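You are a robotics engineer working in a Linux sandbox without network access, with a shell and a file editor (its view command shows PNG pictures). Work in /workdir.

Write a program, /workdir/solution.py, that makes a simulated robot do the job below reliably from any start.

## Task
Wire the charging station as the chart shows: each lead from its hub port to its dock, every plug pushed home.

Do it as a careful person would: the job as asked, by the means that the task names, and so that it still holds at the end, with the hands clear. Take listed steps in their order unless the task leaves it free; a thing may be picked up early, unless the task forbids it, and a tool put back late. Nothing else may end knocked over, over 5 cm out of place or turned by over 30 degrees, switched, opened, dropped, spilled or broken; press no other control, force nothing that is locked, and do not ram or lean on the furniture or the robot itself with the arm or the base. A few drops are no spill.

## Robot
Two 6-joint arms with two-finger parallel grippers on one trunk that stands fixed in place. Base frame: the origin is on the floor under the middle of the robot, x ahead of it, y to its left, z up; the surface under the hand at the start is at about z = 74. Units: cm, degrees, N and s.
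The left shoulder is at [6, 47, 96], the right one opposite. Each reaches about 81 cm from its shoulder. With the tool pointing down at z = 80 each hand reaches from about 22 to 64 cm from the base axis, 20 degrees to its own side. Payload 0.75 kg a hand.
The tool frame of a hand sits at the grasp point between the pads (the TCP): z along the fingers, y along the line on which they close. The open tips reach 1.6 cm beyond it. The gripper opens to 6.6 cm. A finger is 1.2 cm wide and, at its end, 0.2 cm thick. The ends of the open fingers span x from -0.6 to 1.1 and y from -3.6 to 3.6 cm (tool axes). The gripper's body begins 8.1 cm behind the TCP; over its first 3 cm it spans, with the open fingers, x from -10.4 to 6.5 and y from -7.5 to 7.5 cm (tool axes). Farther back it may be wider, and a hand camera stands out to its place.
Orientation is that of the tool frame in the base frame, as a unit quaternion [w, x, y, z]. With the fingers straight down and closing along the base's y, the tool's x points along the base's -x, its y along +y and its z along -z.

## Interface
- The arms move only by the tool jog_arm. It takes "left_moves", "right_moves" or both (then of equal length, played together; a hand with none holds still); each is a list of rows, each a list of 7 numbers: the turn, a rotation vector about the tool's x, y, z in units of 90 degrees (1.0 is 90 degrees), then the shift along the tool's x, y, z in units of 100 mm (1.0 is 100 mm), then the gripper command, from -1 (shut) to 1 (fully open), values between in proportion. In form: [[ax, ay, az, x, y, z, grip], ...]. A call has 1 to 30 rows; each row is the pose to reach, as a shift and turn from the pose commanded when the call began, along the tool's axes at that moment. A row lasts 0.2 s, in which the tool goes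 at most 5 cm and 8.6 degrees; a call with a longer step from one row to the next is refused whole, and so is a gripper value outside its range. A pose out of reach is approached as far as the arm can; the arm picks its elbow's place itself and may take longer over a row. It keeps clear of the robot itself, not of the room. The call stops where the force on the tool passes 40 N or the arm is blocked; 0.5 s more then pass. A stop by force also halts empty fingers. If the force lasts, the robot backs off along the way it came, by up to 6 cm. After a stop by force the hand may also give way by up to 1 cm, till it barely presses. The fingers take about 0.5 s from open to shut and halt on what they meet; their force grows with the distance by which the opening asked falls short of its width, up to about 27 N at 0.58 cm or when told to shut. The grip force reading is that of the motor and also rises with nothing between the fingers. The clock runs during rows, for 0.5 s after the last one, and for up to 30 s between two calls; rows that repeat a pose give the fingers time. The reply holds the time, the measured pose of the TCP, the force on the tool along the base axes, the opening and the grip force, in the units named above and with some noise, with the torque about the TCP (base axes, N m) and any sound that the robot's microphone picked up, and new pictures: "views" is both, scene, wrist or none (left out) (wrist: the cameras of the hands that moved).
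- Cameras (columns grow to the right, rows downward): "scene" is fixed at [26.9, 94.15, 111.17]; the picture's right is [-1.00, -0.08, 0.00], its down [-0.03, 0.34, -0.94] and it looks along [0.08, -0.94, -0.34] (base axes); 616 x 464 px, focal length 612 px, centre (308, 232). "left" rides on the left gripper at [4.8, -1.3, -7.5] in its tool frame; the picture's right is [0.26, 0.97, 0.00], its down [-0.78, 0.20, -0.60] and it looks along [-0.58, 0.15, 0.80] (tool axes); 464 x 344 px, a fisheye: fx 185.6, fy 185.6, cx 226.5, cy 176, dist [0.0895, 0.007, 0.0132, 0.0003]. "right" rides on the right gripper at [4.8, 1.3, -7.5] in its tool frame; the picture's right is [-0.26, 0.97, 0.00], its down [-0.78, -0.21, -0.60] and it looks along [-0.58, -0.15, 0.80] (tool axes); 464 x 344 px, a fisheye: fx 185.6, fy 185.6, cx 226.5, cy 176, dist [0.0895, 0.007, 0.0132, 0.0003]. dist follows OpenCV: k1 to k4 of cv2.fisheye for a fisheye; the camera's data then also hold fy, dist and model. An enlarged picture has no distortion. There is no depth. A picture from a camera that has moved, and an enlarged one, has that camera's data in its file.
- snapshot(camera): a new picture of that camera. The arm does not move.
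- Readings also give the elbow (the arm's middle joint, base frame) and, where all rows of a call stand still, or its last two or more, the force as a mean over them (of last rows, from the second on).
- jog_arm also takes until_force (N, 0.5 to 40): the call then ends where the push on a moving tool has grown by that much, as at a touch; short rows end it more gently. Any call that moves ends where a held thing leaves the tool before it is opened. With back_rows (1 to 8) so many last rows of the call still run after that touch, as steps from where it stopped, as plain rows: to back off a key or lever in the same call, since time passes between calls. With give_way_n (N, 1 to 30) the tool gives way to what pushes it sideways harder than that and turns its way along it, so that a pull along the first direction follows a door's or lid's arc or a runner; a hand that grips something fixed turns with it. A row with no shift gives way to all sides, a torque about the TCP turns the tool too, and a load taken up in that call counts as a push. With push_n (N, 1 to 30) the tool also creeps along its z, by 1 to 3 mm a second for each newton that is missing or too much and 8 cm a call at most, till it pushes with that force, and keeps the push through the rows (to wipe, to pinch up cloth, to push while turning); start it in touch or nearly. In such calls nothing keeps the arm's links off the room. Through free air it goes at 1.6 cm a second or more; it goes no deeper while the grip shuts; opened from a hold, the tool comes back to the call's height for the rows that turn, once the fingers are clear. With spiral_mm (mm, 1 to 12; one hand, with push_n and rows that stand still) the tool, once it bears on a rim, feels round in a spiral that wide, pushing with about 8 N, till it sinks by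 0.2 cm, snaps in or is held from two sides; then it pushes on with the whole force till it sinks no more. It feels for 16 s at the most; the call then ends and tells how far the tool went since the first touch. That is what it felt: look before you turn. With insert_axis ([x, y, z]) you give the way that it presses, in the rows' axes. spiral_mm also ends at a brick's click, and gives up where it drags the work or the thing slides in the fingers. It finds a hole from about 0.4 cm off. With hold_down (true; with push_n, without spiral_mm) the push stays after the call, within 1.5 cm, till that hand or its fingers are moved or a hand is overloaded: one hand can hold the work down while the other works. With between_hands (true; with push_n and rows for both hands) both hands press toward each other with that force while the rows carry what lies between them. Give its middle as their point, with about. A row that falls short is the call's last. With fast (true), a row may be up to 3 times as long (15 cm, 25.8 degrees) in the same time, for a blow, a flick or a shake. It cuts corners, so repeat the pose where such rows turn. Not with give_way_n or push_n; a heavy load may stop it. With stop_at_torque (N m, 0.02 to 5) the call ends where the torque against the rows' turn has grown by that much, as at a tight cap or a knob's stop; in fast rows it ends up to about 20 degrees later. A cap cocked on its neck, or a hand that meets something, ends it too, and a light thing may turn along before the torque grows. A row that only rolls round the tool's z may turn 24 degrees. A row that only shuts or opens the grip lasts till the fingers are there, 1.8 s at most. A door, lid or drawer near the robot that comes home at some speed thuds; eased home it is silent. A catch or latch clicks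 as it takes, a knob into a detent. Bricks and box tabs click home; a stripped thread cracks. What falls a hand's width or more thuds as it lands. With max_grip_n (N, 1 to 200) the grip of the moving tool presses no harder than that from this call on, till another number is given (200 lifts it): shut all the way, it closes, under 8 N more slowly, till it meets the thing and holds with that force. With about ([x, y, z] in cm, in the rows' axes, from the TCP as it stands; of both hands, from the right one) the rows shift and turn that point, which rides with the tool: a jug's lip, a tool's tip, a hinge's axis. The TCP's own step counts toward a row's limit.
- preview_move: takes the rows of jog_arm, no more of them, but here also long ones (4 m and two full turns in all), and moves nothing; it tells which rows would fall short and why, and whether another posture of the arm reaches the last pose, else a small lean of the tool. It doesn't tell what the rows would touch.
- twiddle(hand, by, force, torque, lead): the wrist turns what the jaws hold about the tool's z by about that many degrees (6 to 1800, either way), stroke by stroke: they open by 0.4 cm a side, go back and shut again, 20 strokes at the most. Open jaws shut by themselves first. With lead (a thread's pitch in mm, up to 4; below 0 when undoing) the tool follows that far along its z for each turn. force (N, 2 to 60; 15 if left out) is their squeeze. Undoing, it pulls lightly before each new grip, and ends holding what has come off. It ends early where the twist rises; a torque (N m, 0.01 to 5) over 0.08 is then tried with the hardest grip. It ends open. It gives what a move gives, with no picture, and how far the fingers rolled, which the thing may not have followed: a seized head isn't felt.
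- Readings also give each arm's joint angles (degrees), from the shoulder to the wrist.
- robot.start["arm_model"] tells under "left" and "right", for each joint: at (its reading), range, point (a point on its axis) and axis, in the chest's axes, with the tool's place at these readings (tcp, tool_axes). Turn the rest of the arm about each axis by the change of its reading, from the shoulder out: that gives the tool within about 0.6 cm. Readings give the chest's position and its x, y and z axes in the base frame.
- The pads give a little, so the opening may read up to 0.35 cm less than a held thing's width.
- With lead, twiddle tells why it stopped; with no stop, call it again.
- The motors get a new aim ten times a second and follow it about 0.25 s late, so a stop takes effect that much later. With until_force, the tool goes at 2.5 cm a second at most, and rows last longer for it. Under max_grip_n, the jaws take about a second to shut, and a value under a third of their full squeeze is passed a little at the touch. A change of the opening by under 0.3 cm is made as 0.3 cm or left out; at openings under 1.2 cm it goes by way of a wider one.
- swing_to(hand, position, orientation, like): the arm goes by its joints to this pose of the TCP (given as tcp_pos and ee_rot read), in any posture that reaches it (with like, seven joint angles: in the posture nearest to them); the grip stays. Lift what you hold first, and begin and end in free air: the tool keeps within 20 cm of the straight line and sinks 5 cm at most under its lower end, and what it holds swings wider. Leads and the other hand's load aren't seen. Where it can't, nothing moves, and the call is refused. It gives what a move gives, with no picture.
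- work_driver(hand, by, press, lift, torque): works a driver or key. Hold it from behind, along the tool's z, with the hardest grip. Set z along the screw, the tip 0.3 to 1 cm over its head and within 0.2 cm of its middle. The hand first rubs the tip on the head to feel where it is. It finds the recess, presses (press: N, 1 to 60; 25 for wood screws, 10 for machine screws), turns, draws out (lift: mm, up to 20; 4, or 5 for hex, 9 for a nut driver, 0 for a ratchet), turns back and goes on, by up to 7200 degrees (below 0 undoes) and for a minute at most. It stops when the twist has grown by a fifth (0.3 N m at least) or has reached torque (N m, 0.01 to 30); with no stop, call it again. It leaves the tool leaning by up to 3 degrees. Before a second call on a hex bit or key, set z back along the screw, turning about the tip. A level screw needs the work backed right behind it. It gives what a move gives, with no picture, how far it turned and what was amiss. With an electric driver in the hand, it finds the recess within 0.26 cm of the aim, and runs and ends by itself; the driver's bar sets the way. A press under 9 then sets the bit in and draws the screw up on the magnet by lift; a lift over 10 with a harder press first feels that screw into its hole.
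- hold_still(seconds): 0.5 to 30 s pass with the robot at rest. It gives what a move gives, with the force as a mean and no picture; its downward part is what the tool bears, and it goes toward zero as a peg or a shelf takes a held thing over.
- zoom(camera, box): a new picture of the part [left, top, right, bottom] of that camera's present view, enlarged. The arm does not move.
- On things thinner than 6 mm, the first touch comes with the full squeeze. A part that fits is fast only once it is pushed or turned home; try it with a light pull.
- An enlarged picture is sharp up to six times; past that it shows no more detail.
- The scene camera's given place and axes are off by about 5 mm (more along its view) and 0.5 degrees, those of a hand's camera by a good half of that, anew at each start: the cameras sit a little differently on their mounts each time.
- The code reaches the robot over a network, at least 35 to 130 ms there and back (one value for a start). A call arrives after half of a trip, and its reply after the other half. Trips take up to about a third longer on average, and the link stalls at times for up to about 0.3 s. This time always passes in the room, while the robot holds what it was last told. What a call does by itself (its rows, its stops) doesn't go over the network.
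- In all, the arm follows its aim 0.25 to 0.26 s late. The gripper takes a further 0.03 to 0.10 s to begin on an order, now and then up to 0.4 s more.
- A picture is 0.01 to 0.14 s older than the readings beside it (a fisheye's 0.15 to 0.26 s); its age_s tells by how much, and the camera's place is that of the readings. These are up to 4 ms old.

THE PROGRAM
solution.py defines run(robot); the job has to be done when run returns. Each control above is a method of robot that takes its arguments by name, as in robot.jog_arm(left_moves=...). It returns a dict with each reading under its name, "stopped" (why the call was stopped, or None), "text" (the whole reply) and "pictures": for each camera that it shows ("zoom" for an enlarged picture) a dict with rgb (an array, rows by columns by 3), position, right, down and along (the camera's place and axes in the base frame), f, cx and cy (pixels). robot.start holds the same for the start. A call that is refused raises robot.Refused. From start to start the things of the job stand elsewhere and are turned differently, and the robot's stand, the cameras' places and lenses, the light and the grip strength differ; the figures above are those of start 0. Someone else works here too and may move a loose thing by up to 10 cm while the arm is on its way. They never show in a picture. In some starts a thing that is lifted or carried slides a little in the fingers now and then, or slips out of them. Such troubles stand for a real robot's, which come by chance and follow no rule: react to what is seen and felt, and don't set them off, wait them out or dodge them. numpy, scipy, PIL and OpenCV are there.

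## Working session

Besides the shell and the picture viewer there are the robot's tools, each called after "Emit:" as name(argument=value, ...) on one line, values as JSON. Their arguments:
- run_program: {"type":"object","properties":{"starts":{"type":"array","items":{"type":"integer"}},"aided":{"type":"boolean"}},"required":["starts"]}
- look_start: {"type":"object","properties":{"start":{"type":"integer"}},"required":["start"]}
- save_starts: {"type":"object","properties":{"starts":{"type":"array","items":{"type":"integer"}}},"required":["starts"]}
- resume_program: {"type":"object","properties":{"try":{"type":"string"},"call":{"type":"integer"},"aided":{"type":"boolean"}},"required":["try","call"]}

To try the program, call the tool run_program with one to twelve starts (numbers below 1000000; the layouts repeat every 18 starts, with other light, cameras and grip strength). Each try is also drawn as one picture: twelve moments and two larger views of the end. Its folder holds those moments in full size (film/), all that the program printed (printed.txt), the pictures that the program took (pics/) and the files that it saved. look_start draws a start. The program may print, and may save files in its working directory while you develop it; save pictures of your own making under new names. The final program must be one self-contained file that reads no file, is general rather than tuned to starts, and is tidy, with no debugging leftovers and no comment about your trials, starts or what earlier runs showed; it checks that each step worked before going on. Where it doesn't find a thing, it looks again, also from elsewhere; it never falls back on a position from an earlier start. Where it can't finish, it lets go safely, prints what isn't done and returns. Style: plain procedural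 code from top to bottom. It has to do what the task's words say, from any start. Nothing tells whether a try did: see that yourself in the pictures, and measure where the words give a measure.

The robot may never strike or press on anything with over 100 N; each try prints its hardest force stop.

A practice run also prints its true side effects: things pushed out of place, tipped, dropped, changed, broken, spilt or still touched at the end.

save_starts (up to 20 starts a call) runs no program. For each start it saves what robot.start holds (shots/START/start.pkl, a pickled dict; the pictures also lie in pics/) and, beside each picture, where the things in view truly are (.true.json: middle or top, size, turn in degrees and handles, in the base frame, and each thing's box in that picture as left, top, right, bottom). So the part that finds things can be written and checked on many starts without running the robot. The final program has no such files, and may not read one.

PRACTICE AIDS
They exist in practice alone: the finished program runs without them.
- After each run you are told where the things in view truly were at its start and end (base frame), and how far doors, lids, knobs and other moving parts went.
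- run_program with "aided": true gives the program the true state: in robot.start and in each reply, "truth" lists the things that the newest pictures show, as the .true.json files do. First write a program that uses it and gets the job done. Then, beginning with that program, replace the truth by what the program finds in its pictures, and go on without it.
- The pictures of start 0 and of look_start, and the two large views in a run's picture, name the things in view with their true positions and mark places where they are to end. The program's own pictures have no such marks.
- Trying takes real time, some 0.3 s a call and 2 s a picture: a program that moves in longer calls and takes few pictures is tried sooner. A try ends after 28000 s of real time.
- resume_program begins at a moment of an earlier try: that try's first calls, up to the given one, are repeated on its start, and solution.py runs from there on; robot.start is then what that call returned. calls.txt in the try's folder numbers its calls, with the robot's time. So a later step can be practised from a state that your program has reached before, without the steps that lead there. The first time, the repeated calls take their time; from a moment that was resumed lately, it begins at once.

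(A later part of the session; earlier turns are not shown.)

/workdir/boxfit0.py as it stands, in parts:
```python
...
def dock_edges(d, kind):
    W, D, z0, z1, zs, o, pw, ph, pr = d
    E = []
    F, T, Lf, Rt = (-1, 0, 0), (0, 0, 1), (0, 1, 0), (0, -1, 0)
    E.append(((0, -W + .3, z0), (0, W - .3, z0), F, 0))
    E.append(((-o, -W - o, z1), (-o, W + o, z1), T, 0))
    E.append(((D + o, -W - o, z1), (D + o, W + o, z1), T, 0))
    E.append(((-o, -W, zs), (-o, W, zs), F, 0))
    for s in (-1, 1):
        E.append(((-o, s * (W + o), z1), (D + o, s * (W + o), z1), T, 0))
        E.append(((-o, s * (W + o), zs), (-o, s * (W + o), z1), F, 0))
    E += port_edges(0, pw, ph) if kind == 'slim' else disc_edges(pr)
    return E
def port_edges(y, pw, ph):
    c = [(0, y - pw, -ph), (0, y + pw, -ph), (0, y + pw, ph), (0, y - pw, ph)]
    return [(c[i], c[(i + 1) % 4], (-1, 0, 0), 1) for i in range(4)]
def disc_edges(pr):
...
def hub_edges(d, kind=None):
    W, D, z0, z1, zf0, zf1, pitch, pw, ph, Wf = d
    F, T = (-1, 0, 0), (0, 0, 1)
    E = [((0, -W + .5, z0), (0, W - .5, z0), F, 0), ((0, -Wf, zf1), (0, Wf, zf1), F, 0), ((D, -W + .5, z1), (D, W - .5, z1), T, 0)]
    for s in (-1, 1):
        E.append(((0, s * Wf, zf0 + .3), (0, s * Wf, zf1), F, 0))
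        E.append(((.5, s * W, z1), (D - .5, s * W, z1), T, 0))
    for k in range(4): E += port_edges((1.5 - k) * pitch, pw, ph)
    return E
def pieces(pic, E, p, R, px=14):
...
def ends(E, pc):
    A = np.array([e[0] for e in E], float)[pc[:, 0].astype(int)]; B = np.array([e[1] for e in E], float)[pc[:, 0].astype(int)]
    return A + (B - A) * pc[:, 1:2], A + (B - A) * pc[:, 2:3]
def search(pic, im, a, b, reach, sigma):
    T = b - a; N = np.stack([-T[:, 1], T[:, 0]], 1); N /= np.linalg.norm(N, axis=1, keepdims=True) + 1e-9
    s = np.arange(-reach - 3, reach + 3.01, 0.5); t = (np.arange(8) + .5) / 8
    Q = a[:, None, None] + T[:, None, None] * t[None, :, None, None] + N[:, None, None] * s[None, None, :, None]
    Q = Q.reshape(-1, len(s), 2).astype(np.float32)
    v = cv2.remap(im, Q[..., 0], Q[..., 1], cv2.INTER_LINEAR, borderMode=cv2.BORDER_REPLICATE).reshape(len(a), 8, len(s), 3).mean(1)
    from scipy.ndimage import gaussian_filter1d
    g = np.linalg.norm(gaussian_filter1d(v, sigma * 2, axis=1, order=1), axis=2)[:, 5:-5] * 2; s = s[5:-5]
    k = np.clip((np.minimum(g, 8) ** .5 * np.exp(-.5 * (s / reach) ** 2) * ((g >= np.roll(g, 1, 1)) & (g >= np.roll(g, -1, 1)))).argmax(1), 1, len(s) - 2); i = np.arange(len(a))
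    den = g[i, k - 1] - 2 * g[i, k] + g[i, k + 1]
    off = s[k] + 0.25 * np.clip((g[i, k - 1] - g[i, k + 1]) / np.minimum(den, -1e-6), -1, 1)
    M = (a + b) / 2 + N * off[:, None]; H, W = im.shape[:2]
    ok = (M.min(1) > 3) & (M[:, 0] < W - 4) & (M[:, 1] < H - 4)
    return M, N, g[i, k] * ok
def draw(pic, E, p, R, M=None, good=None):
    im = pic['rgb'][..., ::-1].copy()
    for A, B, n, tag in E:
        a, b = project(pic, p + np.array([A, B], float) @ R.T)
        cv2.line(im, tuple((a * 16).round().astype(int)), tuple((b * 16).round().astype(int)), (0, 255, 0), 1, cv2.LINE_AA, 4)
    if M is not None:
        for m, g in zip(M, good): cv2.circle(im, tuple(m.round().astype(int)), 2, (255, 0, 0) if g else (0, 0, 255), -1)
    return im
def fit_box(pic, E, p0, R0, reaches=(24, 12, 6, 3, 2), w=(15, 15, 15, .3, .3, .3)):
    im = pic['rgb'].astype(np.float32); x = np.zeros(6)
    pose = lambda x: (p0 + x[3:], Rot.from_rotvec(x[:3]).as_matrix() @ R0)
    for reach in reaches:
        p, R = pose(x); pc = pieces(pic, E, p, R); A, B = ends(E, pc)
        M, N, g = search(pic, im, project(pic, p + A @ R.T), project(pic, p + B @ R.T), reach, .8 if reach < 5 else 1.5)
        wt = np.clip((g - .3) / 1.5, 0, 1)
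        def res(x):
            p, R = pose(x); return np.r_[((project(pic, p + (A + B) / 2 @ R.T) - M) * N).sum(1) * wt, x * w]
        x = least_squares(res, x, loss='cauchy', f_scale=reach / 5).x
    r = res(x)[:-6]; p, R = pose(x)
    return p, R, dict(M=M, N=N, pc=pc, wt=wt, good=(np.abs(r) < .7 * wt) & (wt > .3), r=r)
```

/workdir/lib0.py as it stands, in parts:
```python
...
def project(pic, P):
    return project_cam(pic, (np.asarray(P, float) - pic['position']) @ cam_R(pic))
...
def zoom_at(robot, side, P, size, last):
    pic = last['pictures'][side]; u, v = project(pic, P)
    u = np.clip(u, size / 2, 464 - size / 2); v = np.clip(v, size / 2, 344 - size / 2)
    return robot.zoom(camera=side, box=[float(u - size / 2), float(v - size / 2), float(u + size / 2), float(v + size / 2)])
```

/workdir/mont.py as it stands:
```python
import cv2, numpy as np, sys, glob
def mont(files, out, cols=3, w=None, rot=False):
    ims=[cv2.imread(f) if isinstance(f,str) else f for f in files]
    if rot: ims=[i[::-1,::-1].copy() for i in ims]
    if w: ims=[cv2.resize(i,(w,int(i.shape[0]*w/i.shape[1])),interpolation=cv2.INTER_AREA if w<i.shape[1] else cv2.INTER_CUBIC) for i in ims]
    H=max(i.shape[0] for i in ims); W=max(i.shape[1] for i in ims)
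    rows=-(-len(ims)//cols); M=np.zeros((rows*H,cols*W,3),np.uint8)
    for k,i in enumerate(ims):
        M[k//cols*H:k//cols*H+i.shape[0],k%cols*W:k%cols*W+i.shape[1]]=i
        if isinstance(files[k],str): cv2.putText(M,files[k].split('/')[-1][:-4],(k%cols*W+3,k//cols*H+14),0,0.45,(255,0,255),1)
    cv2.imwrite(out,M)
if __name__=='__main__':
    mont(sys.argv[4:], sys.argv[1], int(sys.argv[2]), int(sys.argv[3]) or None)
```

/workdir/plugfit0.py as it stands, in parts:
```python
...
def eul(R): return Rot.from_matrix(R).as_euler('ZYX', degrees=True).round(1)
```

View /workdir/v/a.png

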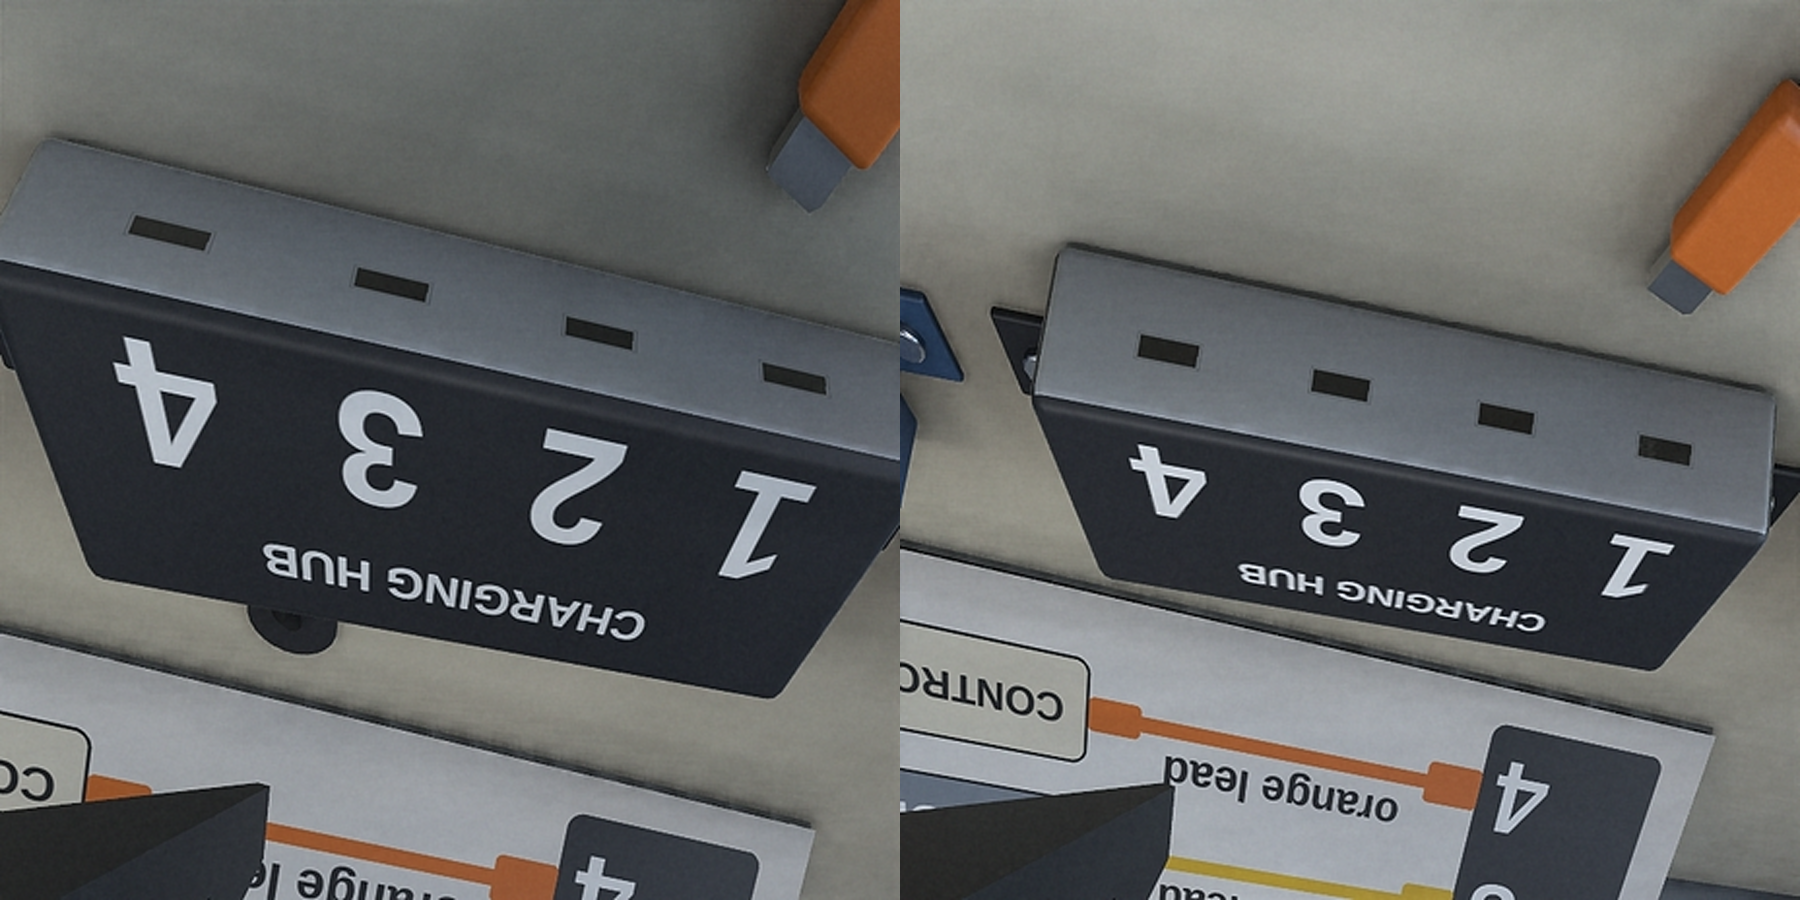

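```bash
cd /workdir; cat >> boxfit0.py <<'EOF'
def edge_maps(pic, sigma):
    im = cv2.GaussianBlur(pic['rgb'].astype(np.float32), (0, 0), 1.2)
    gx = cv2.Sobel(im, -1, 1, 0) / 8; gy = cv2.Sobel(im, -1, 0, 1) / 8
    xx = (gx * gx).sum(2); yy = (gy * gy).sum(2); xy = (gx * gy).sum(2)
    mag = np.sqrt(xx + yy); ang = .5 * np.arctan2(2 * xy, xx - yy)
    st = np.clip((mag - .7) / 2.0, 0, 1); maps = []
    k = cv2.getStructuringElement(cv2.MORPH_ELLIPSE, (int(sigma) * 2 + 1,) * 2)
    for b in range(12):
        m = st * np.clip(np.cos(2 * (ang - b * np.pi / 12)) * 4 - 3, 0, 1)
        maps.append(cv2.GaussianBlur(cv2.dilate(cv2.GaussianBlur(m, (0, 0), 1.2), k), (0, 0), sigma / 2))
    return np.array(maps)
def locate_box(pic, E, p0, R0, radius=3.0, yaws=(-10, -5, 0, 5, 10), top=8):
    maps = edge_maps(pic, 3); H, W = maps.shape[1:]
    g = np.arange(-radius, radius + .01, .25); G = np.stack(np.meshgrid(g, g, [-.7, 0, .7]), -1).reshape(-1, 3)
    C = []
    for yaw in yaws:
        R = Rot.from_euler('z', yaw, degrees=True).as_matrix() @ R0
        pc = pieces(pic, E, p0, R); A, B = ends(E, pc)
        T = project(pic, p0 + B @ R.T) - project(pic, p0 + A @ R.T)
        b = np.round((np.arctan2(T[:, 1], T[:, 0]) + np.pi / 2) / (np.pi / 12)).astype(int) % 12
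        uv = np.round(project(pic, p0 + G[:, None] + ((A + B) / 2 @ R.T)[None])).astype(int)
        ok = (uv.min(2) >= 0) & (uv[..., 0] < W) & (uv[..., 1] < H)
        sc = (maps[b[None], uv[..., 1].clip(0, H - 1), uv[..., 0].clip(0, W - 1)] * ok).mean(1)
        C += [(sc[i], p0 + G[i], R) for i in np.argsort(-sc)[:40]]
    C.sort(key=lambda c: -c[0]); seeds = []
    for c in C:
        if all(np.linalg.norm(c[1] - s[1]) > .6 or not np.allclose(c[2], s[2]) for s in seeds): seeds.append(c)
    fits = [fit_box(pic, E, p, R, (12, 8, 5, 3, 2)) for _, p, R in seeds[:top]]
    return max(fits, key=lambda f: f[2]['good'].mean())
EOF
cat > t2.py <<'EOF'
from boxfit0 import *
from mont import mont
np.set_printoptions(suppress=True,linewidth=160)
log=pickle.load(open('runs/007_start0/log.pkl','rb'))
P0=dict(C=(50.5,-30),B=(50.5,-15),hub=(50,5.5),H=(49,39.8),T=(49,25)); KIND=dict(C='slim',H='slim',B='barrel',T='barrel',hub=None)
dd=np.array([4.2,6.0,-2.2,1.7,1.1,.03,.45,.2,.3]); dh=np.array([7.8,6,-2.2,1.8,-2,1.6,3.8,.65,.28,7.6])
pic=log[34][2]['pictures']['zoom']
uv=(np.array([(1168,351),(1340,386),(1506,419),(1665,451),(1064,249),(1772,397),(1036,394),(1766,533),(1104,578),(1660,671)],float)-[900,0])*464/900
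def f(x):
    W,D,z0,z1,pi=x[6:]; R=Rot.from_rotvec(x[:3]).as_matrix()
    P=np.array([(0,-1.5*pi,0),(0,-.5*pi,0),(0,.5*pi,0),(0,1.5*pi,0),(0,-W,z0),(0,W,z0),(0,-W,z1),(0,W,z1),(D,-W-.1,z1+.2),(D,W+.1,z1+.2)])
    return np.r_[(project(pic,x[3:6]+P@R.T)-uv).ravel(),(pi-3.8)*100]
x=least_squares(f,[0,0,0,49.5,5,76.5,7.5,6,-2.5,2,3.8]).x; print(np.degrees(x[:3]).round(1),x[3:].round(2),f(x).round(1))
W,D,z0,z1,pi=x[6:]; dh=np.array([W+.1,D,z0,z1+.2,z0,z1,pi,.65,.28,W])
fits=[]
def edges(n,dd,dh): return hub_edges(dh) if n=='hub' else dock_edges(dd,KIND[n])
for n,r,z in log:
    pic=z['pictures']['zoom']; fits.append(locate_box(pic,edges(n,dd,dh),np.array([*P0[n],76.4]),np.eye(3),2.0,(-5,0,5),5))
for it in range(4):
    idx=[i for i in range(len(log)) if fits[i][2]['good'].mean()>.4]
    def res(x):
        d1=dd+np.r_[0,x[:8]]; d2=dh+np.r_[x[8:14],0,x[14:17]]; out=[]
        for k,i in enumerate(idx):
            y=x[17+6*k:23+6*k]; p,R,m=fits[i]; n=log[i][0]; pic=log[i][2]['pictures']['zoom']
            A,B=ends(edges(n,d1,d2),m['pc'])
            out.append(((project(pic,p+y[3:]+(A+B)/2@(Rot.from_rotvec(y[:3]).as_matrix()@R).T)-m['M'])*m['N']).sum(1)*m['wt'])
        return np.concatenate(out+[x[:17]*.1])
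    sp=np.zeros((sum(len(fits[i][2]['M']) for i in idx)+17,17+6*len(idx)),bool); sp[:,:17]=1; o=0
    for k,i in enumerate(idx): m=len(fits[i][2]['M']); sp[o:o+m,17+6*k:23+6*k]=1; o+=m
    x=least_squares(res,np.zeros(17+6*len(idx)),loss='cauchy',f_scale=1.0 if it<2 else .4,jac_sparsity=sp,x_scale='jac',max_nfev=40).x
    dd=dd+np.r_[0,x[:8]]; dh=dh+np.r_[x[8:14],0,x[14:17]]; print(len(idx),dd.round(3),dh.round(3))
    for k,i in enumerate(idx):
        y=x[17+6*k:23+6*k]; p,R,m=fits[i]; fits[i]=(p+y[3:],Rot.from_rotvec(y[:3]).as_matrix()@R,m)
    fits=[fit_box(z['pictures']['zoom'],edges(n,dd,dh),f[0],f[1],(6,4,3,2)) for (n,r,z),f in zip(log,fits)]
for i,((n,r,z),f) in enumerate(zip(log,fits)): print(i,n,f[0].round(2),eul(f[1]),f[2]['good'].mean().round(2),np.median(np.abs(f[2]['r'])).round(2))
mont([draw(log[i][2]['pictures']['zoom'],edges(log[i][0],dd,dh),fits[i][0],fits[i][1],fits[i][2]['M'],fits[i][2]['good']) for i in (0,4,11,18,27,16,30,34)],'v/a.png',4)
pickle.dump((fits,dd,dh),open('fits007.pkl','wb'))
EOF
time python3 t2.py
```

```text
[-2.6  1.9  4.2] [48.41  5.98 76.58  8.24  5.82 -1.96  1.59  3.8 ] [ 0.   0.5  0.2  0.   0.  -0.1  0.3 -0.3  0.   0.3  0.8 -0.3  0.3  0.  -0.6 -0.2 -0.8 -0.5 -0.5  0.6  0. ]
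36 [ 4.2    6.02  -2.189  1.704  1.08   0.025  0.455  0.143  0.301] [ 8.288  5.851 -1.938  1.783 15.073  1.613  3.8    0.64   0.267  8.223]
36 [ 4.2    6.038 -2.18   1.707  1.062  0.022  0.452  0.13   0.306] [ 8.274  5.873 -1.938  1.773 13.997  1.623  3.8    0.643  0.265  8.204]
36 [ 4.2    6.046 -2.176  1.708  1.041  0.02   0.455  0.114  0.307] [ 8.264  5.883 -1.936  1.77  15.05   1.633  3.8    0.628  0.265  8.178]
36 [ 4.2    6.052 -2.169  1.713  0.977  0.018  0.454  0.092  0.31 ] [ 8.264  5.892 -1.935  1.765 13.759  1.64   3.8    0.623  0.267  8.171]
0 C [ 49.42 -29.56  77.18] [-2.4  0.9 -1.5] 0.64 0.18
1 C [ 51.21 -29.65  76.47] [-2.7  3.1 -1.3] 0.61 0.18
2 C [ 48.38 -28.46  77.04] [-0.1  2.8  0.3] 0.69 0.14
3 C [ 49.48 -29.97  75.88] [-2.5  3.3 -2.1] 0.63 0.18
4 C [ 50.15 -29.54  77.89] [-2.2 -2.2 -0.3] 0.73 0.08
5 C [ 50.78 -29.9   75.73] [-3.3  2.7 -2.4] 0.73 0.21
6 C [ 48.51 -29.4   77.25] [-1.   3.2 -1. ] 0.79 0.17
7 B [ 51.45 -14.92  77.41] [-3.2  0.9 -2. ] 0.61 0.28
8 B [ 51.6  -14.67  76.03] [-3.4  1.9 -1.3] 0.57 0.18
9 B [ 48.84 -14.69  76.75] [-1.6  1.7 -1.7] 0.69 0.16
10 B [ 50.8  -14.34  75.52] [-3.2  1.4 -2.9] 0.77 0.09
11 B [ 51.23 -14.92  77.03] [-2.8  3.1 -0.3] 0.58 0.23
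12 B [ 50.7  -15.7   76.61] [-4.1 -0.5 -3.2] 0.58 0.2
13 B [ 48.74 -15.3   77.08] [-1.5 -1.1 -1.1] 0.59 0.24
14 hub [49.28  4.21 76.99] [-3.5  0.4 -2.6] 0.65 0.08
15 hub [50.93  4.97 77.26] [-1.4  1.4  2.5] 0.65 0.25
16 hub [49.36  4.12 77.21] [-3.9  0.7 -3.2] 0.52 0.07
17 H [49.88 40.21 76.03] [ 5.   1.  -3.4] 0.68 0.07
18 H [50.95 40.   75.6 ] [ 4.4  4.6 -3.8] 0.75 0.12
19 H [49.37 39.58 75.97] [ 4.7  2.3 -3.3] 0.64 0.11
20 H [49.92 38.88 75.75] [ 4.4  1.6 -4.1] 0.7 0.14
21 H [49.78 39.74 77.71] [ 4.7  0.2 -3.9] 0.59 0.11
22 H [49.41 39.53 75.7 ] [ 4.7  1.6 -3.5] 0.79 0.2
23 T [49.13 24.24 77.27] [ 4.8  0.6 -3.1] 0.64 0.12
24 T [49.59 25.21 77.4 ] [ 5.2  0.8 -2.9] 0.73 0.15
25 T [48.62 24.9  76.81] [ 4.4  0.2 -3.3] 0.69 0.14
26 T [49.71 23.92 75.65] [ 3.7  2.6 -5.3] 0.56 0.23
27 T [48.34 26.94 77.07] [ 5.2  1.3 -2.9] 0.61 0.26
28 T [49.61 24.69 77.69] [ 4.8  1.1 -2.6] 0.64 0.18
29 T [48.77 24.31 77.19] [ 4.6  0.6 -2.6] 0.66 0.17
30 hub [48.75  5.21 77.15] [ 3.6  2.  -2.9] 0.66 0.07
31 hub [49.04  5.91 77.54] [ 4.6  3.3 -2.4] 0.49 0.06
32 hub [48.42  4.96 76.72] [ 2.7  1.6 -3.1] 0.66 0.05
33 hub [49.54  6.31 76.33] [ 3.2  0.5 -2.3] 0.5 0.09
34 hub [48.28  5.91 76.64] [ 4.1  2.  -2.5] 0.62 0.07
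35 hub [49.24  3.69 77.84] [ 3.7  2.3 -3.3] 0.57 0.07
real	0m39.332s
user	0m39.101s
sys	0m0.380s
```

View /workdir/v/a.png

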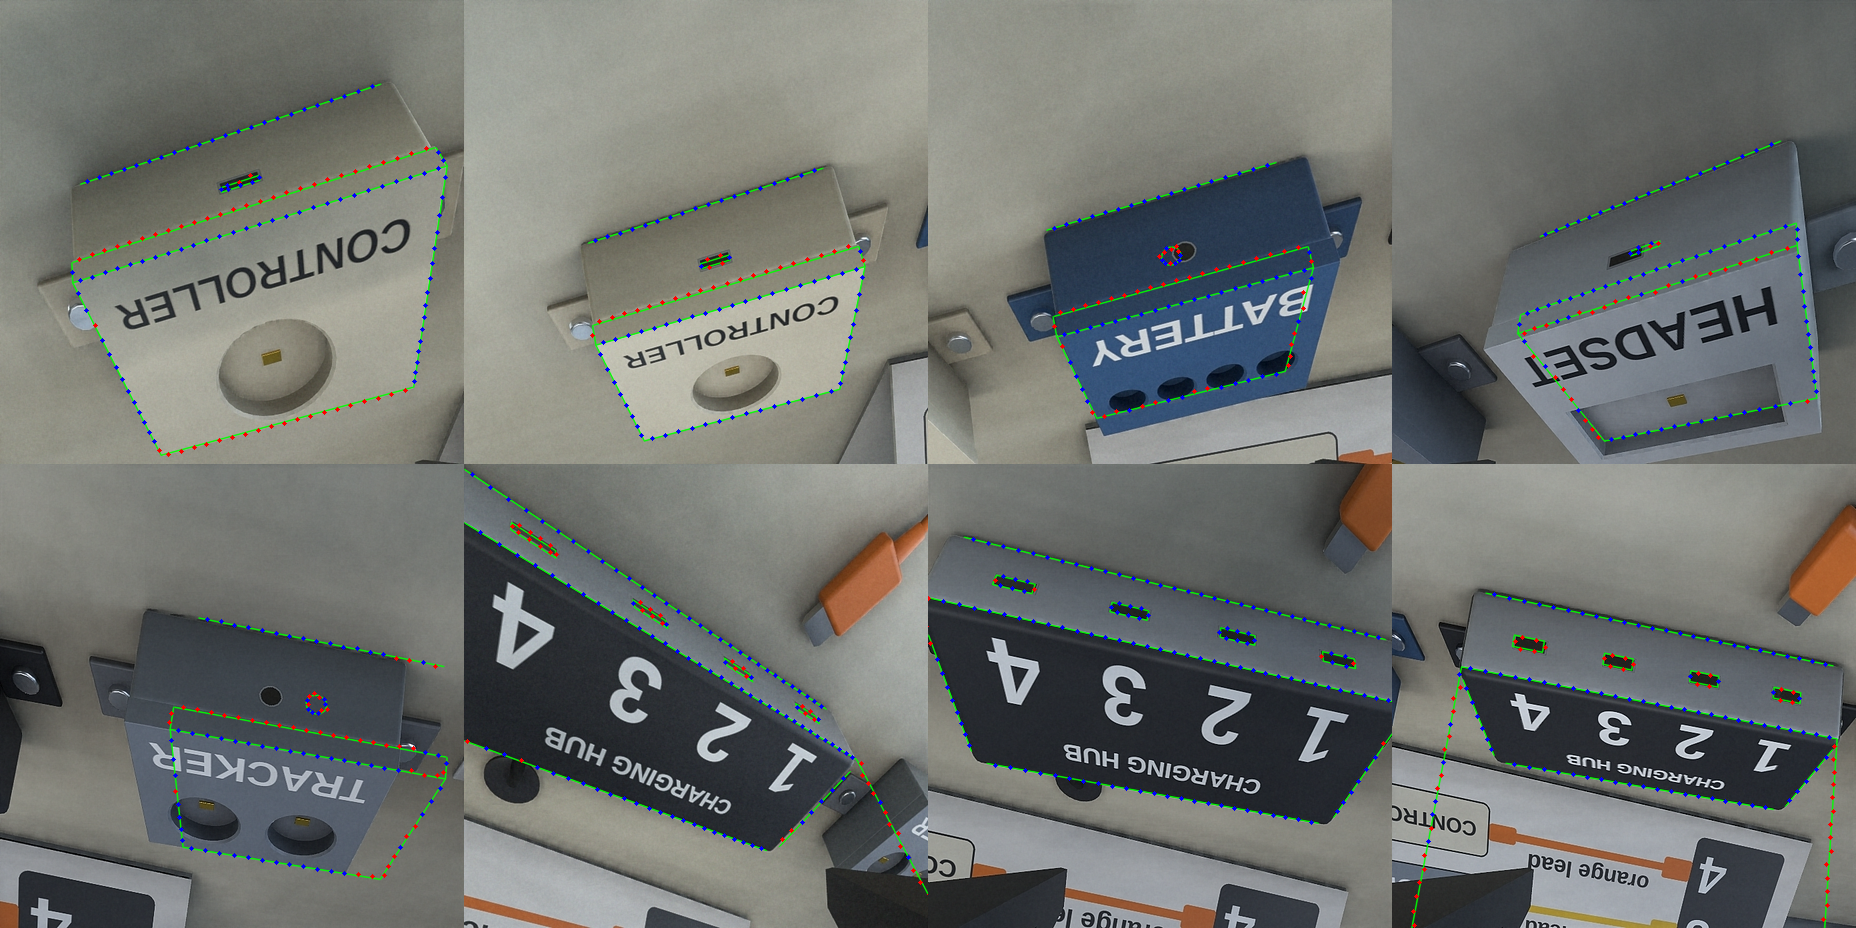

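```bash
cd /workdir; python3 - <<'EOF'
s=open('boxfit0.py').read()
s=s.replace("""def search(pic, im, a, b, reach, sigma):""","""def search(pic, im, a, b, reach, sigma, pol):""")
s=s.replace("""    g = np.linalg.norm(gaussian_filter1d(v, sigma * 2, axis=1, order=1), axis=2)[:, 5:-5] * 2; s = s[5:-5]
    k = np.clip((np.minimum(g, 8) ** .5 *""","""    d = gaussian_filter1d(v, sigma * 2, axis=1, order=1)[:, 5:-5] * 2; s = s[5:-5]
    g = np.where(pol[:, None] == 0, np.linalg.norm(d, axis=2), np.maximum(d.sum(2) * pol[:, None] / 3 ** .5, 0))
    k = np.clip((np.where(pol[:, None] == 0, np.minimum(g, 10), g) *""")
s=s.replace("""reach, .8 if reach < 5 else 1.5)""","""reach, .8 if reach < 5 else 1.2, pol)""")
s=s.replace("""A, B = ends(E, pc)
        M, N, g""","""A, B = ends(E, pc); pol = np.array([e[3] for e in E])[pc[:, 0].astype(int)]
        M, N, g""")
s=s.replace("wt = np.clip((g - .3) / 1.5, 0, 1)","wt = np.clip((g - .5) / 2, 0, 1) * np.where(pol != 0, 1.5, 1)")
s=s.replace("good=(np.abs(r) < .7 * wt) & (wt > .3), r=r)","good=(np.abs(r) < .8 * wt) & (wt > .3), r=r, score=np.average((np.abs(r) < 1. * wt) * np.minimum(wt, 1), weights=1 + 3 * np.abs(pol)))")
s=s.replace("key=lambda f: f[2]['good'].mean()","key=lambda f: f[2]['score']")
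s=s.replace("""        sc = (maps[b[None], uv[..., 1].clip(0, H - 1), uv[..., 0].clip(0, W - 1)] * ok).mean(1)""","""        sc = np.average(maps[b[None], uv[..., 1].clip(0, H - 1), uv[..., 0].clip(0, W - 1)] * ok, axis=1, weights=1 + 3 * np.abs(np.array([e[3] for e in E])[pc[:, 0].astype(int)]))""")
s=s.replace("""(-o, s * (W + o), z1), F, 0))""","""(-o, s * (W + o), z1), F, 0))
        E.append(((.05, s * (W - .03), z0 + .2), (.05, s * (W - .03), zs), F, 0))""")
s=s.replace("for k in range(4): E += port_edges((1.5 - k) * pitch, pw, ph)","for k in range(4): E += port_edges((1.5 - k) * pitch, pw, ph)").replace("(0, s * Wf, zf0 + .3)","(0, s * Wf, z0 + .3)")
s=s.replace("(-1, 0, 0), 1) for","(-1, 0, 0), -1) for")
open('boxfit0.py','w').write(s)
s=open('t2.py').read()
s=s[:s.index("dd=np.array")]+"dd=np.array([4.5,6.45,-2.33,1.83,1.2,.02,.48,.2,.33]); dh=np.array([8.7,6.2,-2.04,1.86,0,1.72,4.0,.66,.28,8.6])\n"+s[s.index("fits=[]"):]
s=s.replace("2.0,(-5,0,5),5)","2.0,(-5,-2,2,5),12)").replace("f[2]['good'].mean().round(2)","f[2]['score'].round(2)").replace("fits[i][2]['good'].mean()>.4","fits[i][2]['score']>.55")
open('t2.py','w').write(s)
EOF
time python3 t2.py
```

```text
31 [ 4.5    6.495 -2.318  1.84   1.129 -0.     0.483  0.18   0.327] [ 8.687  6.212 -2.038  1.871  0.     1.719  4.     0.66   0.278  8.612]
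30 [ 4.5    6.523 -2.298  1.847  1.043 -0.009  0.483  0.182  0.325] [ 8.699  6.225 -2.033  1.869  0.     1.719  4.     0.659  0.277  8.62 ]
30 [ 4.5    6.53  -2.289  1.849  0.997 -0.01   0.484  0.181  0.329] [ 8.703  6.239 -2.023  1.867  0.     1.728  4.     0.656  0.276  8.616]
34 [ 4.5    6.538 -2.277  1.849  0.994 -0.009  0.483  0.179  0.33 ] [ 8.707  6.254 -2.019  1.862  0.     1.73   4.     0.657  0.277  8.615]
0 C [ 49.86 -29.54  76.25] [-2.4  0.6 -1.5] 0.94 0.09
1 C [ 50.71 -29.89  77.11] [-2.2 -1.8 -0.8] 0.9 0.22
2 C [ 48.75 -28.02  76.23] [-0.1  3.2  0.3] 0.85 0.22
3 C [ 48.41 -30.12  77.62] [-3.1 -1.1 -3.5] 0.58 0.36
4 C [ 51.09 -29.51  76.98] [-2.1 -2.3 -0.2] 0.96 0.32
5 C [ 50.33 -30.09  76.86] [-2.8 -0.6 -1.3] 0.72 0.29
6 C [ 48.73 -28.9   76.18] [-1.2  2.9 -1.6] 0.64 0.19
7 B [ 50.32 -14.8   76.36] [-3.  -0.9 -1.7] 0.75 0.12
8 B [ 50.89 -14.94  76.99] [-3.5 -3.3 -1.7] 0.78 0.09
9 B [ 49.29 -14.27  75.83] [-1.4  1.6 -1.3] 0.69 0.13
10 B [ 50.56 -14.26  74.46] [ -2.7 -12.5  -3.6] 0.67 0.22
11 B [ 50.98 -14.51  77.21] [-2.7 -2.2 -0.2] 0.89 0.21
12 B [ 50.9  -15.92  75.92] [-2.8 -1.4  0.6] 0.58 0.27
13 B [ 49.09 -14.51  76.03] [-2.   1.9 -2.6] 0.73 0.16
14 hub [49.81  4.54 76.12] [-3.4  0.7 -2.4] 0.92 0.09
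15 hub [50.68  4.46 77.43] [-3.9 -2.2  0.2] 0.96 0.08
16 hub [50.43  5.23 75.06] [-3.5  0.5 -2.4] 0.55 0.14
17 H [49.79 39.77 76.35] [ 4.9 -0.2 -3.6] 0.97 0.08
18 H [50.32 39.84 76.72] [ 5.1  0.1 -3.4] 0.85 0.07
19 H [49.23 40.14 76.03] [ 4.8 -0.5 -3.4] 0.91 0.12
20 H [48.91 39.25 76.08] [ 5.1 -3.  -2.9] 0.5 0.25
21 H [50.74 38.27 75.29] [ 3.8  1.8 -6. ] 0.52 0.26
22 H [49.21 39.61 76.16] [ 5.4 -0.5 -1.7] 0.62 0.37
23 T [49.6  24.86 76.19] [ 4.6  0.5 -3.5] 0.86 0.11
24 T [50.16 24.87 76.52] [ 4.9  0.7 -3.3] 0.76 0.2
25 T [49.14 25.25 75.83] [ 4.5  0.1 -3.1] 0.8 0.08
26 T [48.69 24.33 76.06] [ 4.9 -2.3 -1.7] 0.63 0.22
27 T [49.5  25.58 76.07] [ 4.6  1.1 -3.3] 0.92 0.16
28 T [49.97 24.27 76.62] [ 4.8  0.9 -2.7] 0.7 0.22
29 T [48.02 24.48 76.16] [ 4.5 -3.3 -3.5] 0.37 0.21
30 hub [49.18  5.19 76.23] [ 3.7  2.2 -2.9] 0.92 0.1
31 hub [49.52  5.61 76.77] [ 4.5  3.5 -2.6] 0.49 0.12
32 hub [48.88  5.26 75.84] [ 3.   1.9 -2.6] 0.82 0.07
33 hub [49.07  4.79 76.8 ] [ 2.8  3.3 -2.7] 0.82 0.11
34 hub [49.1   5.95 75.77] [ 3.9  2.3 -2.7] 0.74 0.06
35 hub [49.36  4.69 76.94] [ 4.1  3.8 -1.9] 0.87 0.19
real	0m56.845s
user	0m56.503s
sys	0m0.468s
```

View /workdir/v/a.png

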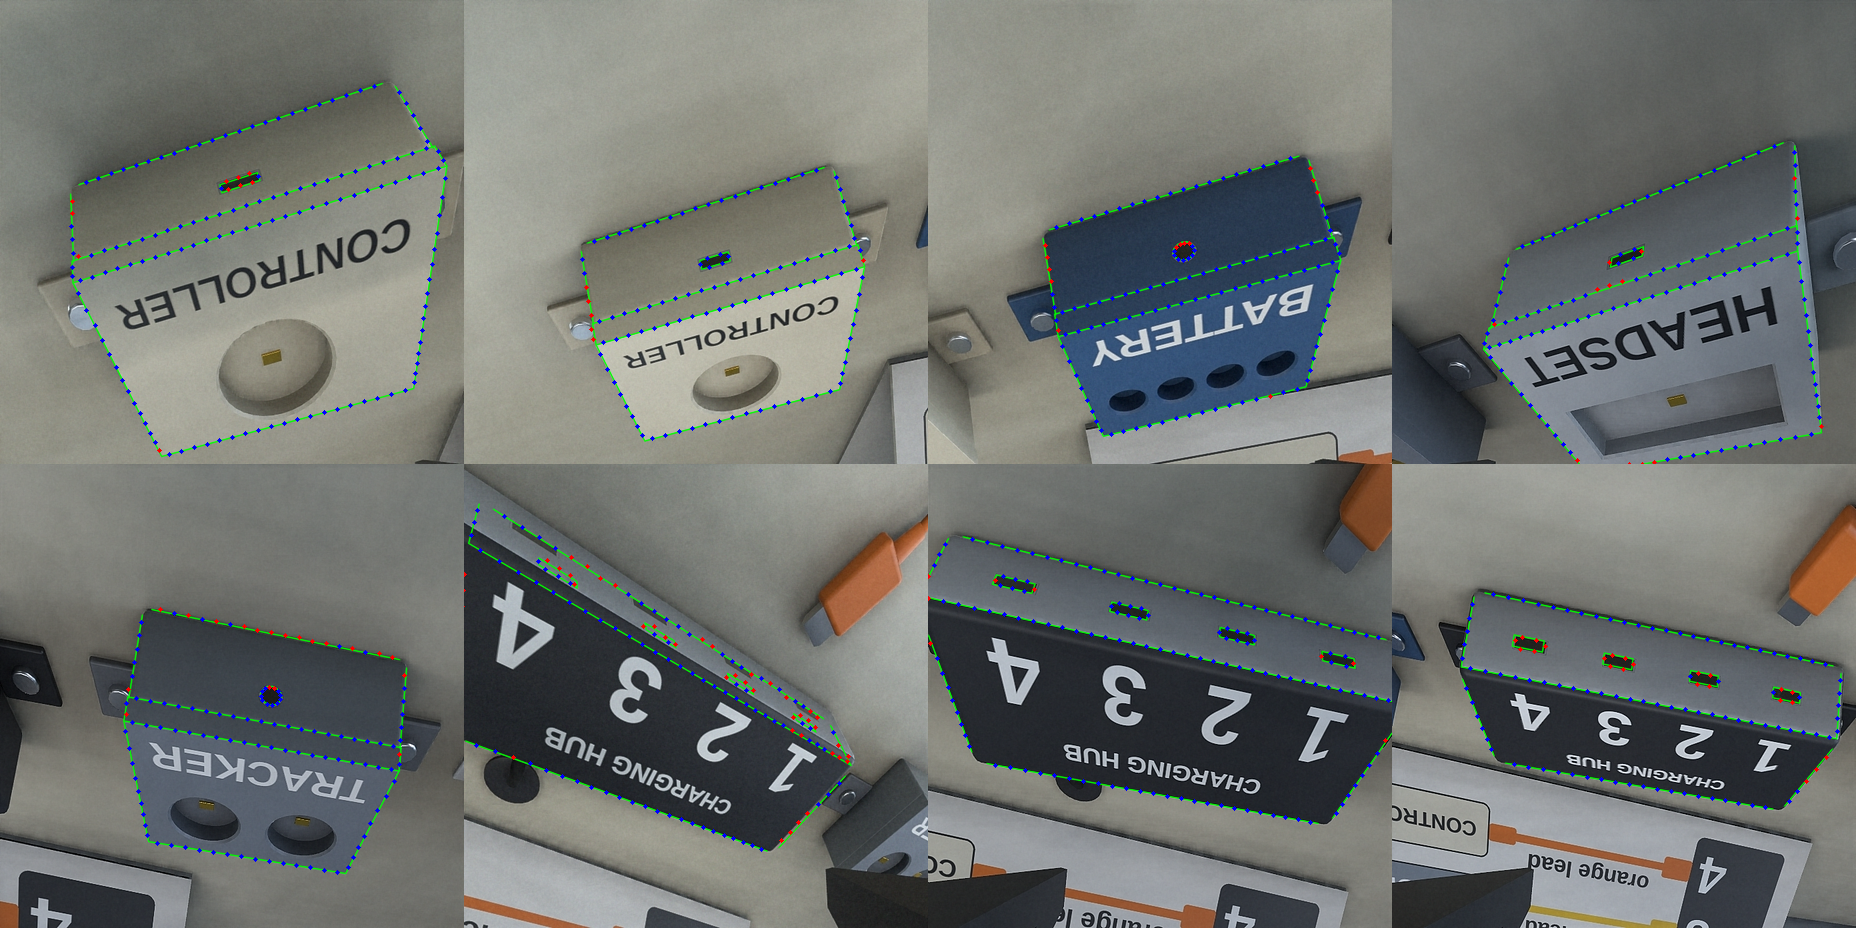

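```bash
cd /workdir; cat > t3.py <<'EOF'
from boxfit0 import *
from mont import mont
np.set_printoptions(suppress=True,linewidth=160)
log=pickle.load(open('runs/007_start0/log.pkl','rb'))
fits,dd,dh=pickle.load(open('fits007.pkl','rb'))
pics=[l[2]['pictures']['zoom'] for l in log]; names=[l[0] for l in log]
KIND=dict(C='slim',H='slim',B='barrel',T='barrel',hub=None)
def edges(n,d):
    if n=='hub':
        E=hub_edges([d[0],d[1],d[2],d[3],0,d[4],4.0,d[5],d[6],d[7]]); px=d[8]
    else:
        E=dock_edges([4.5,d[1],d[2],d[3],d[4],0,d[5],d[6],d[7]],KIND[n]); px=d[8]
        E[0]=((d[0],)+E[0][0][1:],(d[0],)+E[0][1][1:])+E[0][2:]
    return [(np.array(A)+[px*abs(t),0,0],np.array(B)+[px*abs(t),0,0],nn,t) for A,B,nn,t in E]
for sel,d in [([0,1,2,4,5,7,8,9,11,17,18,19,23,24,25,27],[0,6.5,-2.28,1.85,1.0,.48,.18,.33,0]),([14,15,30,32,33,34,35],[8.7,6.25,-2.02,1.86,1.73,.657,.277,8.615,0])]:
    d=np.array(d,float)
    for it in range(4):
        for i in sel: fits[i]=fit_box(pics[i],edges(names[i],d),fits[i][0],fits[i][1],(4,3,2.5),w=(1,1,1,.03,.03,.03))
        def rv(i,d,y):
            p,R,m=fits[i]; A,B=ends(edges(names[i],d),m['pc'])
            return ((project(pics[i],p+y[3:]+(A+B)/2@(Rot.from_rotvec(y[:3]).as_matrix()@R).T)-m['M'])*m['N']).sum(1)*m['wt']
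        Y={i:np.zeros(6) for i in sel}
        for k in range(12):
            H=np.eye(9+6*len(sel))*1e-3; g=np.zeros(len(H))
            for j,i in enumerate(sel):
                r=rv(i,d,Y[i]); J=np.column_stack([(rv(i,d+1e-4*e,Y[i])-r)/1e-4 for e in np.eye(9)]+[(rv(i,d,Y[i]+1e-5*e)-r)/1e-5 for e in np.eye(6)])
                w=1/(1+(r/(1. if it<2 else .5))**2); ix=np.r_[0:9,9+6*j:15+6*j]; H[np.ix_(ix,ix)]+=J.T@(J*w[:,None]); g[ix]+=J.T@(w*r)
            dx=-np.linalg.solve(H,g); d=d+dx[:9]
            for j,i in enumerate(sel): Y[i]=Y[i]+dx[9+6*j:15+6*j]
        for i in sel: fits[i]=(fits[i][0]+Y[i][3:],Rot.from_rotvec(Y[i][:3]).as_matrix()@fits[i][1],fits[i][2])
        print(d.round(3))
    for i in sel:
        f=fits[i]; m=f[2]; r=log[i][1]; s='right' if i<17 else 'left'
        print(i,names[i],f[0].round(2),eul(f[1]),m['score'].round(2),ik and 0 if 0 else r[s+'_joint angles'],[round(float(np.median((m['r']/(m['wt']+1e-9))[m['pc'][:,0]==e])),1) for e in np.unique(m['pc'][:,0])[:14]])
pickle.dump(fits,open('fits007b.pkl','wb'))
EOF
time python3 t3.py
```

```text
[ 0.039  6.565 -2.421  1.76   0.91   0.481  0.181  0.323 -0.07 ]
[ 0.072  6.564 -2.482  1.762  0.912  0.481  0.181  0.325 -0.068]
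[ 0.08   6.569 -2.498  1.759  0.911  0.48   0.181  0.325 -0.069]
[ 0.08   6.569 -2.498  1.759  0.911  0.48   0.181  0.325 -0.07 ]
0 C [ 49.86 -29.55  76.33] [-2.4  1.  -1.4] 0.98 [24.3, 17.2, 0.0, 111.2, -25.2, 26.8, 44.9] [0.1, 0.0, -0.1, 0.0, 0.1, 0.2, -0.3, 0.0, -0.0, -0.3, -0.3, -0.2, 0.1, 0.1]
1 C [ 50.72 -29.89  77.18] [-2.3 -1.5 -0.9] 0.91 [34.8, 20.6, 0.0, 108.6, -46.3, 44.4, 97.1] [0.3, 0.1, -0.1, -0.1, 0.0, 0.8, 0.9, -0.3, -0.0, 0.3, -0.9, 0.7, 0.5, -0.9]
2 C [ 48.75 -28.02  76.32] [0.  3.6 0.4] 0.73 [14.5, 15.0, 0.0, 118.9, 37.0, 15.9, -48.3] [0.1, 0.2, -0.1, -0.2, 0.6, -0.9, -0.4, -0.0, 0.0, 0.0, -1.2, -2.0, 0.9, 1.7]
4 C [ 51.02 -29.52  77.11] [-2.1 -1.7 -0.2] 0.98 [32.4, 5.6, 0.0, 131.7, -82.6, 22.5, 107.0] [0.0, -0.2, -0.1, 0.2, 0.2, -0.9, 0.6, -0.1, 0.1, -0.1, -0.1, -0.1, -0.1, 0.0]
5 C [ 50.39 -30.11  76.85] [-2.9 -0.8 -1.8] 0.77 [29.8, 24.2, 0.0, 96.8, -28.7, 53.5, 85.8] [0.1, -0.0, 0.0, 1.7, -0.0, 0.1, 0.4, -0.1, 0.1, 0.5, -0.5, 0.5, 0.7, -0.3]
7 B [ 50.31 -14.79  76.45] [-3.  -0.5 -1.8] 0.88 [41.2, 28.7, 0.0, 90.7, -29.2, 41.1, 60.2] [0.0, 0.1, 0.0, -0.1, -0.1, 0.2, 0.7, 0.1, 0.3, -0.6, 0.2, -0.1, -0.2, -0.2]
8 B [ 50.88 -14.94  77.08] [-3.5 -2.9 -1.6] 0.93 [48.5, 36.7, 0.0, 79.4, -38.6, 62.1, 96.7] [-0.1, 0.0, 0.2, -0.1, -0.1, -0.4, 0.1, 0.0, 0.4, 0.2, -0.5, -0.6, -0.6, -0.4]
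9 B [ 49.29 -14.25  75.93] [-1.4  2.  -1.3] 0.92 [34.3, 24.7, 0.0, 103.2, -6.9, 18.3, 10.3] [-0.1, 0.2, 0.2, -0.1, -0.2, 0.1, -1.8, 0.0, 0.0, 0.2, 0.9, 0.5, -0.1, -0.4]
11 B [ 51.05 -14.5   77.25] [-2.6 -2.3 -0.1] 1.0 [50.5, 20.6, 0.0, 109.0, -63.8, 37.4, 99.3] [0.0, -0.0, 0.0, 0.1, -0.1, 0.6, 0.2, 0.0, 0.1, -0.1, 0.1, -0.1, -0.2, -0.1]
17 H [49.79 39.78 76.43] [ 4.9  0.2 -3.6] 0.96 [10.2, 11.6, 0.0, 119.9, -13.8, 20.3, 21.7] [0.1, 0.0, -0.1, 0.0, 0.1, 0.6, -0.1, -0.0, -0.0, -0.0, -0.1, -0.2, 0.2, 0.2]
18 H [50.34 39.83 76.8 ] [ 5.1  0.3 -3.4] 0.89 [-1.5, 11.6, 0.0, 123.2, 52.5, 22.3, -77.1] [-0.0, -0.1, -0.0, 0.1, 0.0, -0.2, 0.1, 0.0, 0.0, -1.3, 0.1, 0.3, -0.1, -0.2]
19 H [49.24 40.16 76.11] [ 4.8 -0.2 -3.4] 0.96 [22.2, 12.8, 0.0, 120.7, -52.8, 34.7, 94.0] [0.0, 0.0, 0.0, -0.0, -0.0, 0.6, -2.2, 0.1, 0.3, -0.1, -0.0, -0.4, 0.2, 0.6]
23 T [49.6  24.86 76.27] [ 4.6  0.8 -3.5] 0.99 [31.9, 18.6, 0.0, 107.7, -31.2, 31.7, 55.8] [-0.1, -0.0, 0.1, -0.0, -0.2, -0.1, 0.3, 0.4, 0.1, 0.5, -0.1, -0.3, -0.3, -0.2]
24 T [50.17 24.87 76.6 ] [ 4.9  1.  -3.3] 0.94 [23.3, 16.4, 0.0, 116.6, 15.3, 13.4, -20.6] [-0.4, -0.1, 0.2, 0.1, -0.1, -0.5, -0.3, 0.4, -0.4, 1.5, -0.2, -0.5, -0.5, -0.4]
25 T [49.15 25.26 75.91] [ 4.5  0.4 -3.1] 0.95 [41.4, 24.7, 0.0, 101.3, -44.8, 50.9, 99.7] [-0.1, -0.0, 0.0, -0.0, 0.0, 0.3, -2.8, 0.1, -0.0, -0.2, 0.1, -0.2, -0.3, -0.2]
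27 T [49.54 25.58 76.13] [ 4.6  1.2 -3.3] 0.97 [41.4, 9.7, 0.0, 126.4, -76.5, 29.5, 106.1] [0.2, -0.0, -0.1, 0.0, 0.1, 0.6, 0.2, -0.4, -0.6, 0.1, 0.1, 0.0, -0.1, -0.1]
[ 8.885  6.461 -2.134  1.658  1.685  0.664  0.284  8.703 -0.036]
[ 8.938  6.512 -2.193  1.586  1.653  0.662  0.288  8.764 -0.067]
[ 8.941  6.494 -2.23   1.573  1.624  0.662  0.289  8.803 -0.091]
[ 8.942  6.495 -2.231  1.571  1.624  0.663  0.289  8.804 -0.092]
14 hub [49.94  4.56 76.05] [-3.1  0.2 -1.8] 0.92 [53.2, 42.2, 0.0, 64.9, -19.0, 42.0, 33.9] [0.0, 0.0, 0.0, 0.0, 0.0, 0.2, 0.0, -0.0, -0.1, 0.0, 0.1, -0.0, -0.1, -0.0]
15 hub [50.92  4.47 77.34] [-3.7 -3.   0.4] 1.0 [67.1, 45.8, 0.0, 56.9, -45.8, 64.9, 82.8] [-0.1, -0.0, 0.0, 0.1, 0.0, 0.1, -0.2, 0.0, 0.0, -0.0, -0.1, 0.1, 0.0, -0.0]
30 hub [49.34  5.2  76.08] [ 3.7  1.9 -2.9] 0.94 [51.3, 38.5, 0.0, 68.2, -28.4, 57.3, 63.3] [0.0, 0.0, -0.0, 0.0, 0.0, 0.0, -0.0, -0.1, 0.0, 0.1, -0.0, -0.0, 0.0, 0.1]
32 hub [49.03  5.46 75.73] [ 3.   1.4 -2.7] 0.95 [57.9, 54.3, 0.0, 42.3, -35.5, 83.4, 91.6] [0.0, 0.0, 0.0, 0.0, -0.2, 0.2, 0.1, 0.0, -0.1, 0.0, 0.2, 0.0, -0.0, 0.0]
33 hub [49.25  4.89 76.27] [ 2.9  1.9 -2.7] 0.91 [45.8, 54.8, 0.0, 33.6, -13.2, 83.5, 56.4] [0.0, 0.0, -0.1, 0.0, 0.0, 0.4, -0.3, -0.1, 0.1, -0.0, 0.0, -0.0, 0.0, 0.0]
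34 hub [49.34  6.02 75.67] [ 4.   1.5 -2.6] 1.0 [62.2, 29.7, 0.0, 88.7, -53.0, 52.3, 92.0] [0.0, -0.0, -0.1, 0.1, 0.0, 0.0, -0.3, 0.0, 0.0, 0.1, 0.0, 0.1, 0.0, 0.1]
35 hub [49.56  4.58 76.58] [ 3.8  2.3 -3.1] 0.93 [42.1, 36.3, 0.0, 70.0, -1.9, 49.0, 2.8] [-0.1, -0.0, 0.1, 0.1, -0.1, 0.1, 0.0, 0.0, 0.1, -0.0, 0.0, 0.1, -0.1, -0.0]
real	0m6.930s
user	0m6.951s
sys	0m0.136s
```

```bash
cd /workdir
python3 -c "
import cv2,numpy as np
from mont import mont
ims=[]
for f in ['runs/004_start0/pics/002_right.png','runs/004_start0/pics/017_right.png']:
    im=cv2.imread(f); im=(255*(im/255.)**.55).astype(np.uint8); im=cv2.resize(im,None,fx=2,fy=2,interpolation=cv2.INTER_CUBIC)
    for x in range(0,464,50): cv2.line(im,(2*x,0),(2*x,688),(0,255,255),1); cv2.putText(im,str(x),(2*x+2,12),0,.45,(0,0,255))
    for y in range(0,344,50): cv2.line(im,(0,2*y),(928,2*y),(0,255,255),1); cv2.putText(im,str(y),(2,2*y-2),0,.45,(0,0,255))
    ims.append(im)
mont(ims,'v/a.png',2)"
```

```text
(no output)
```

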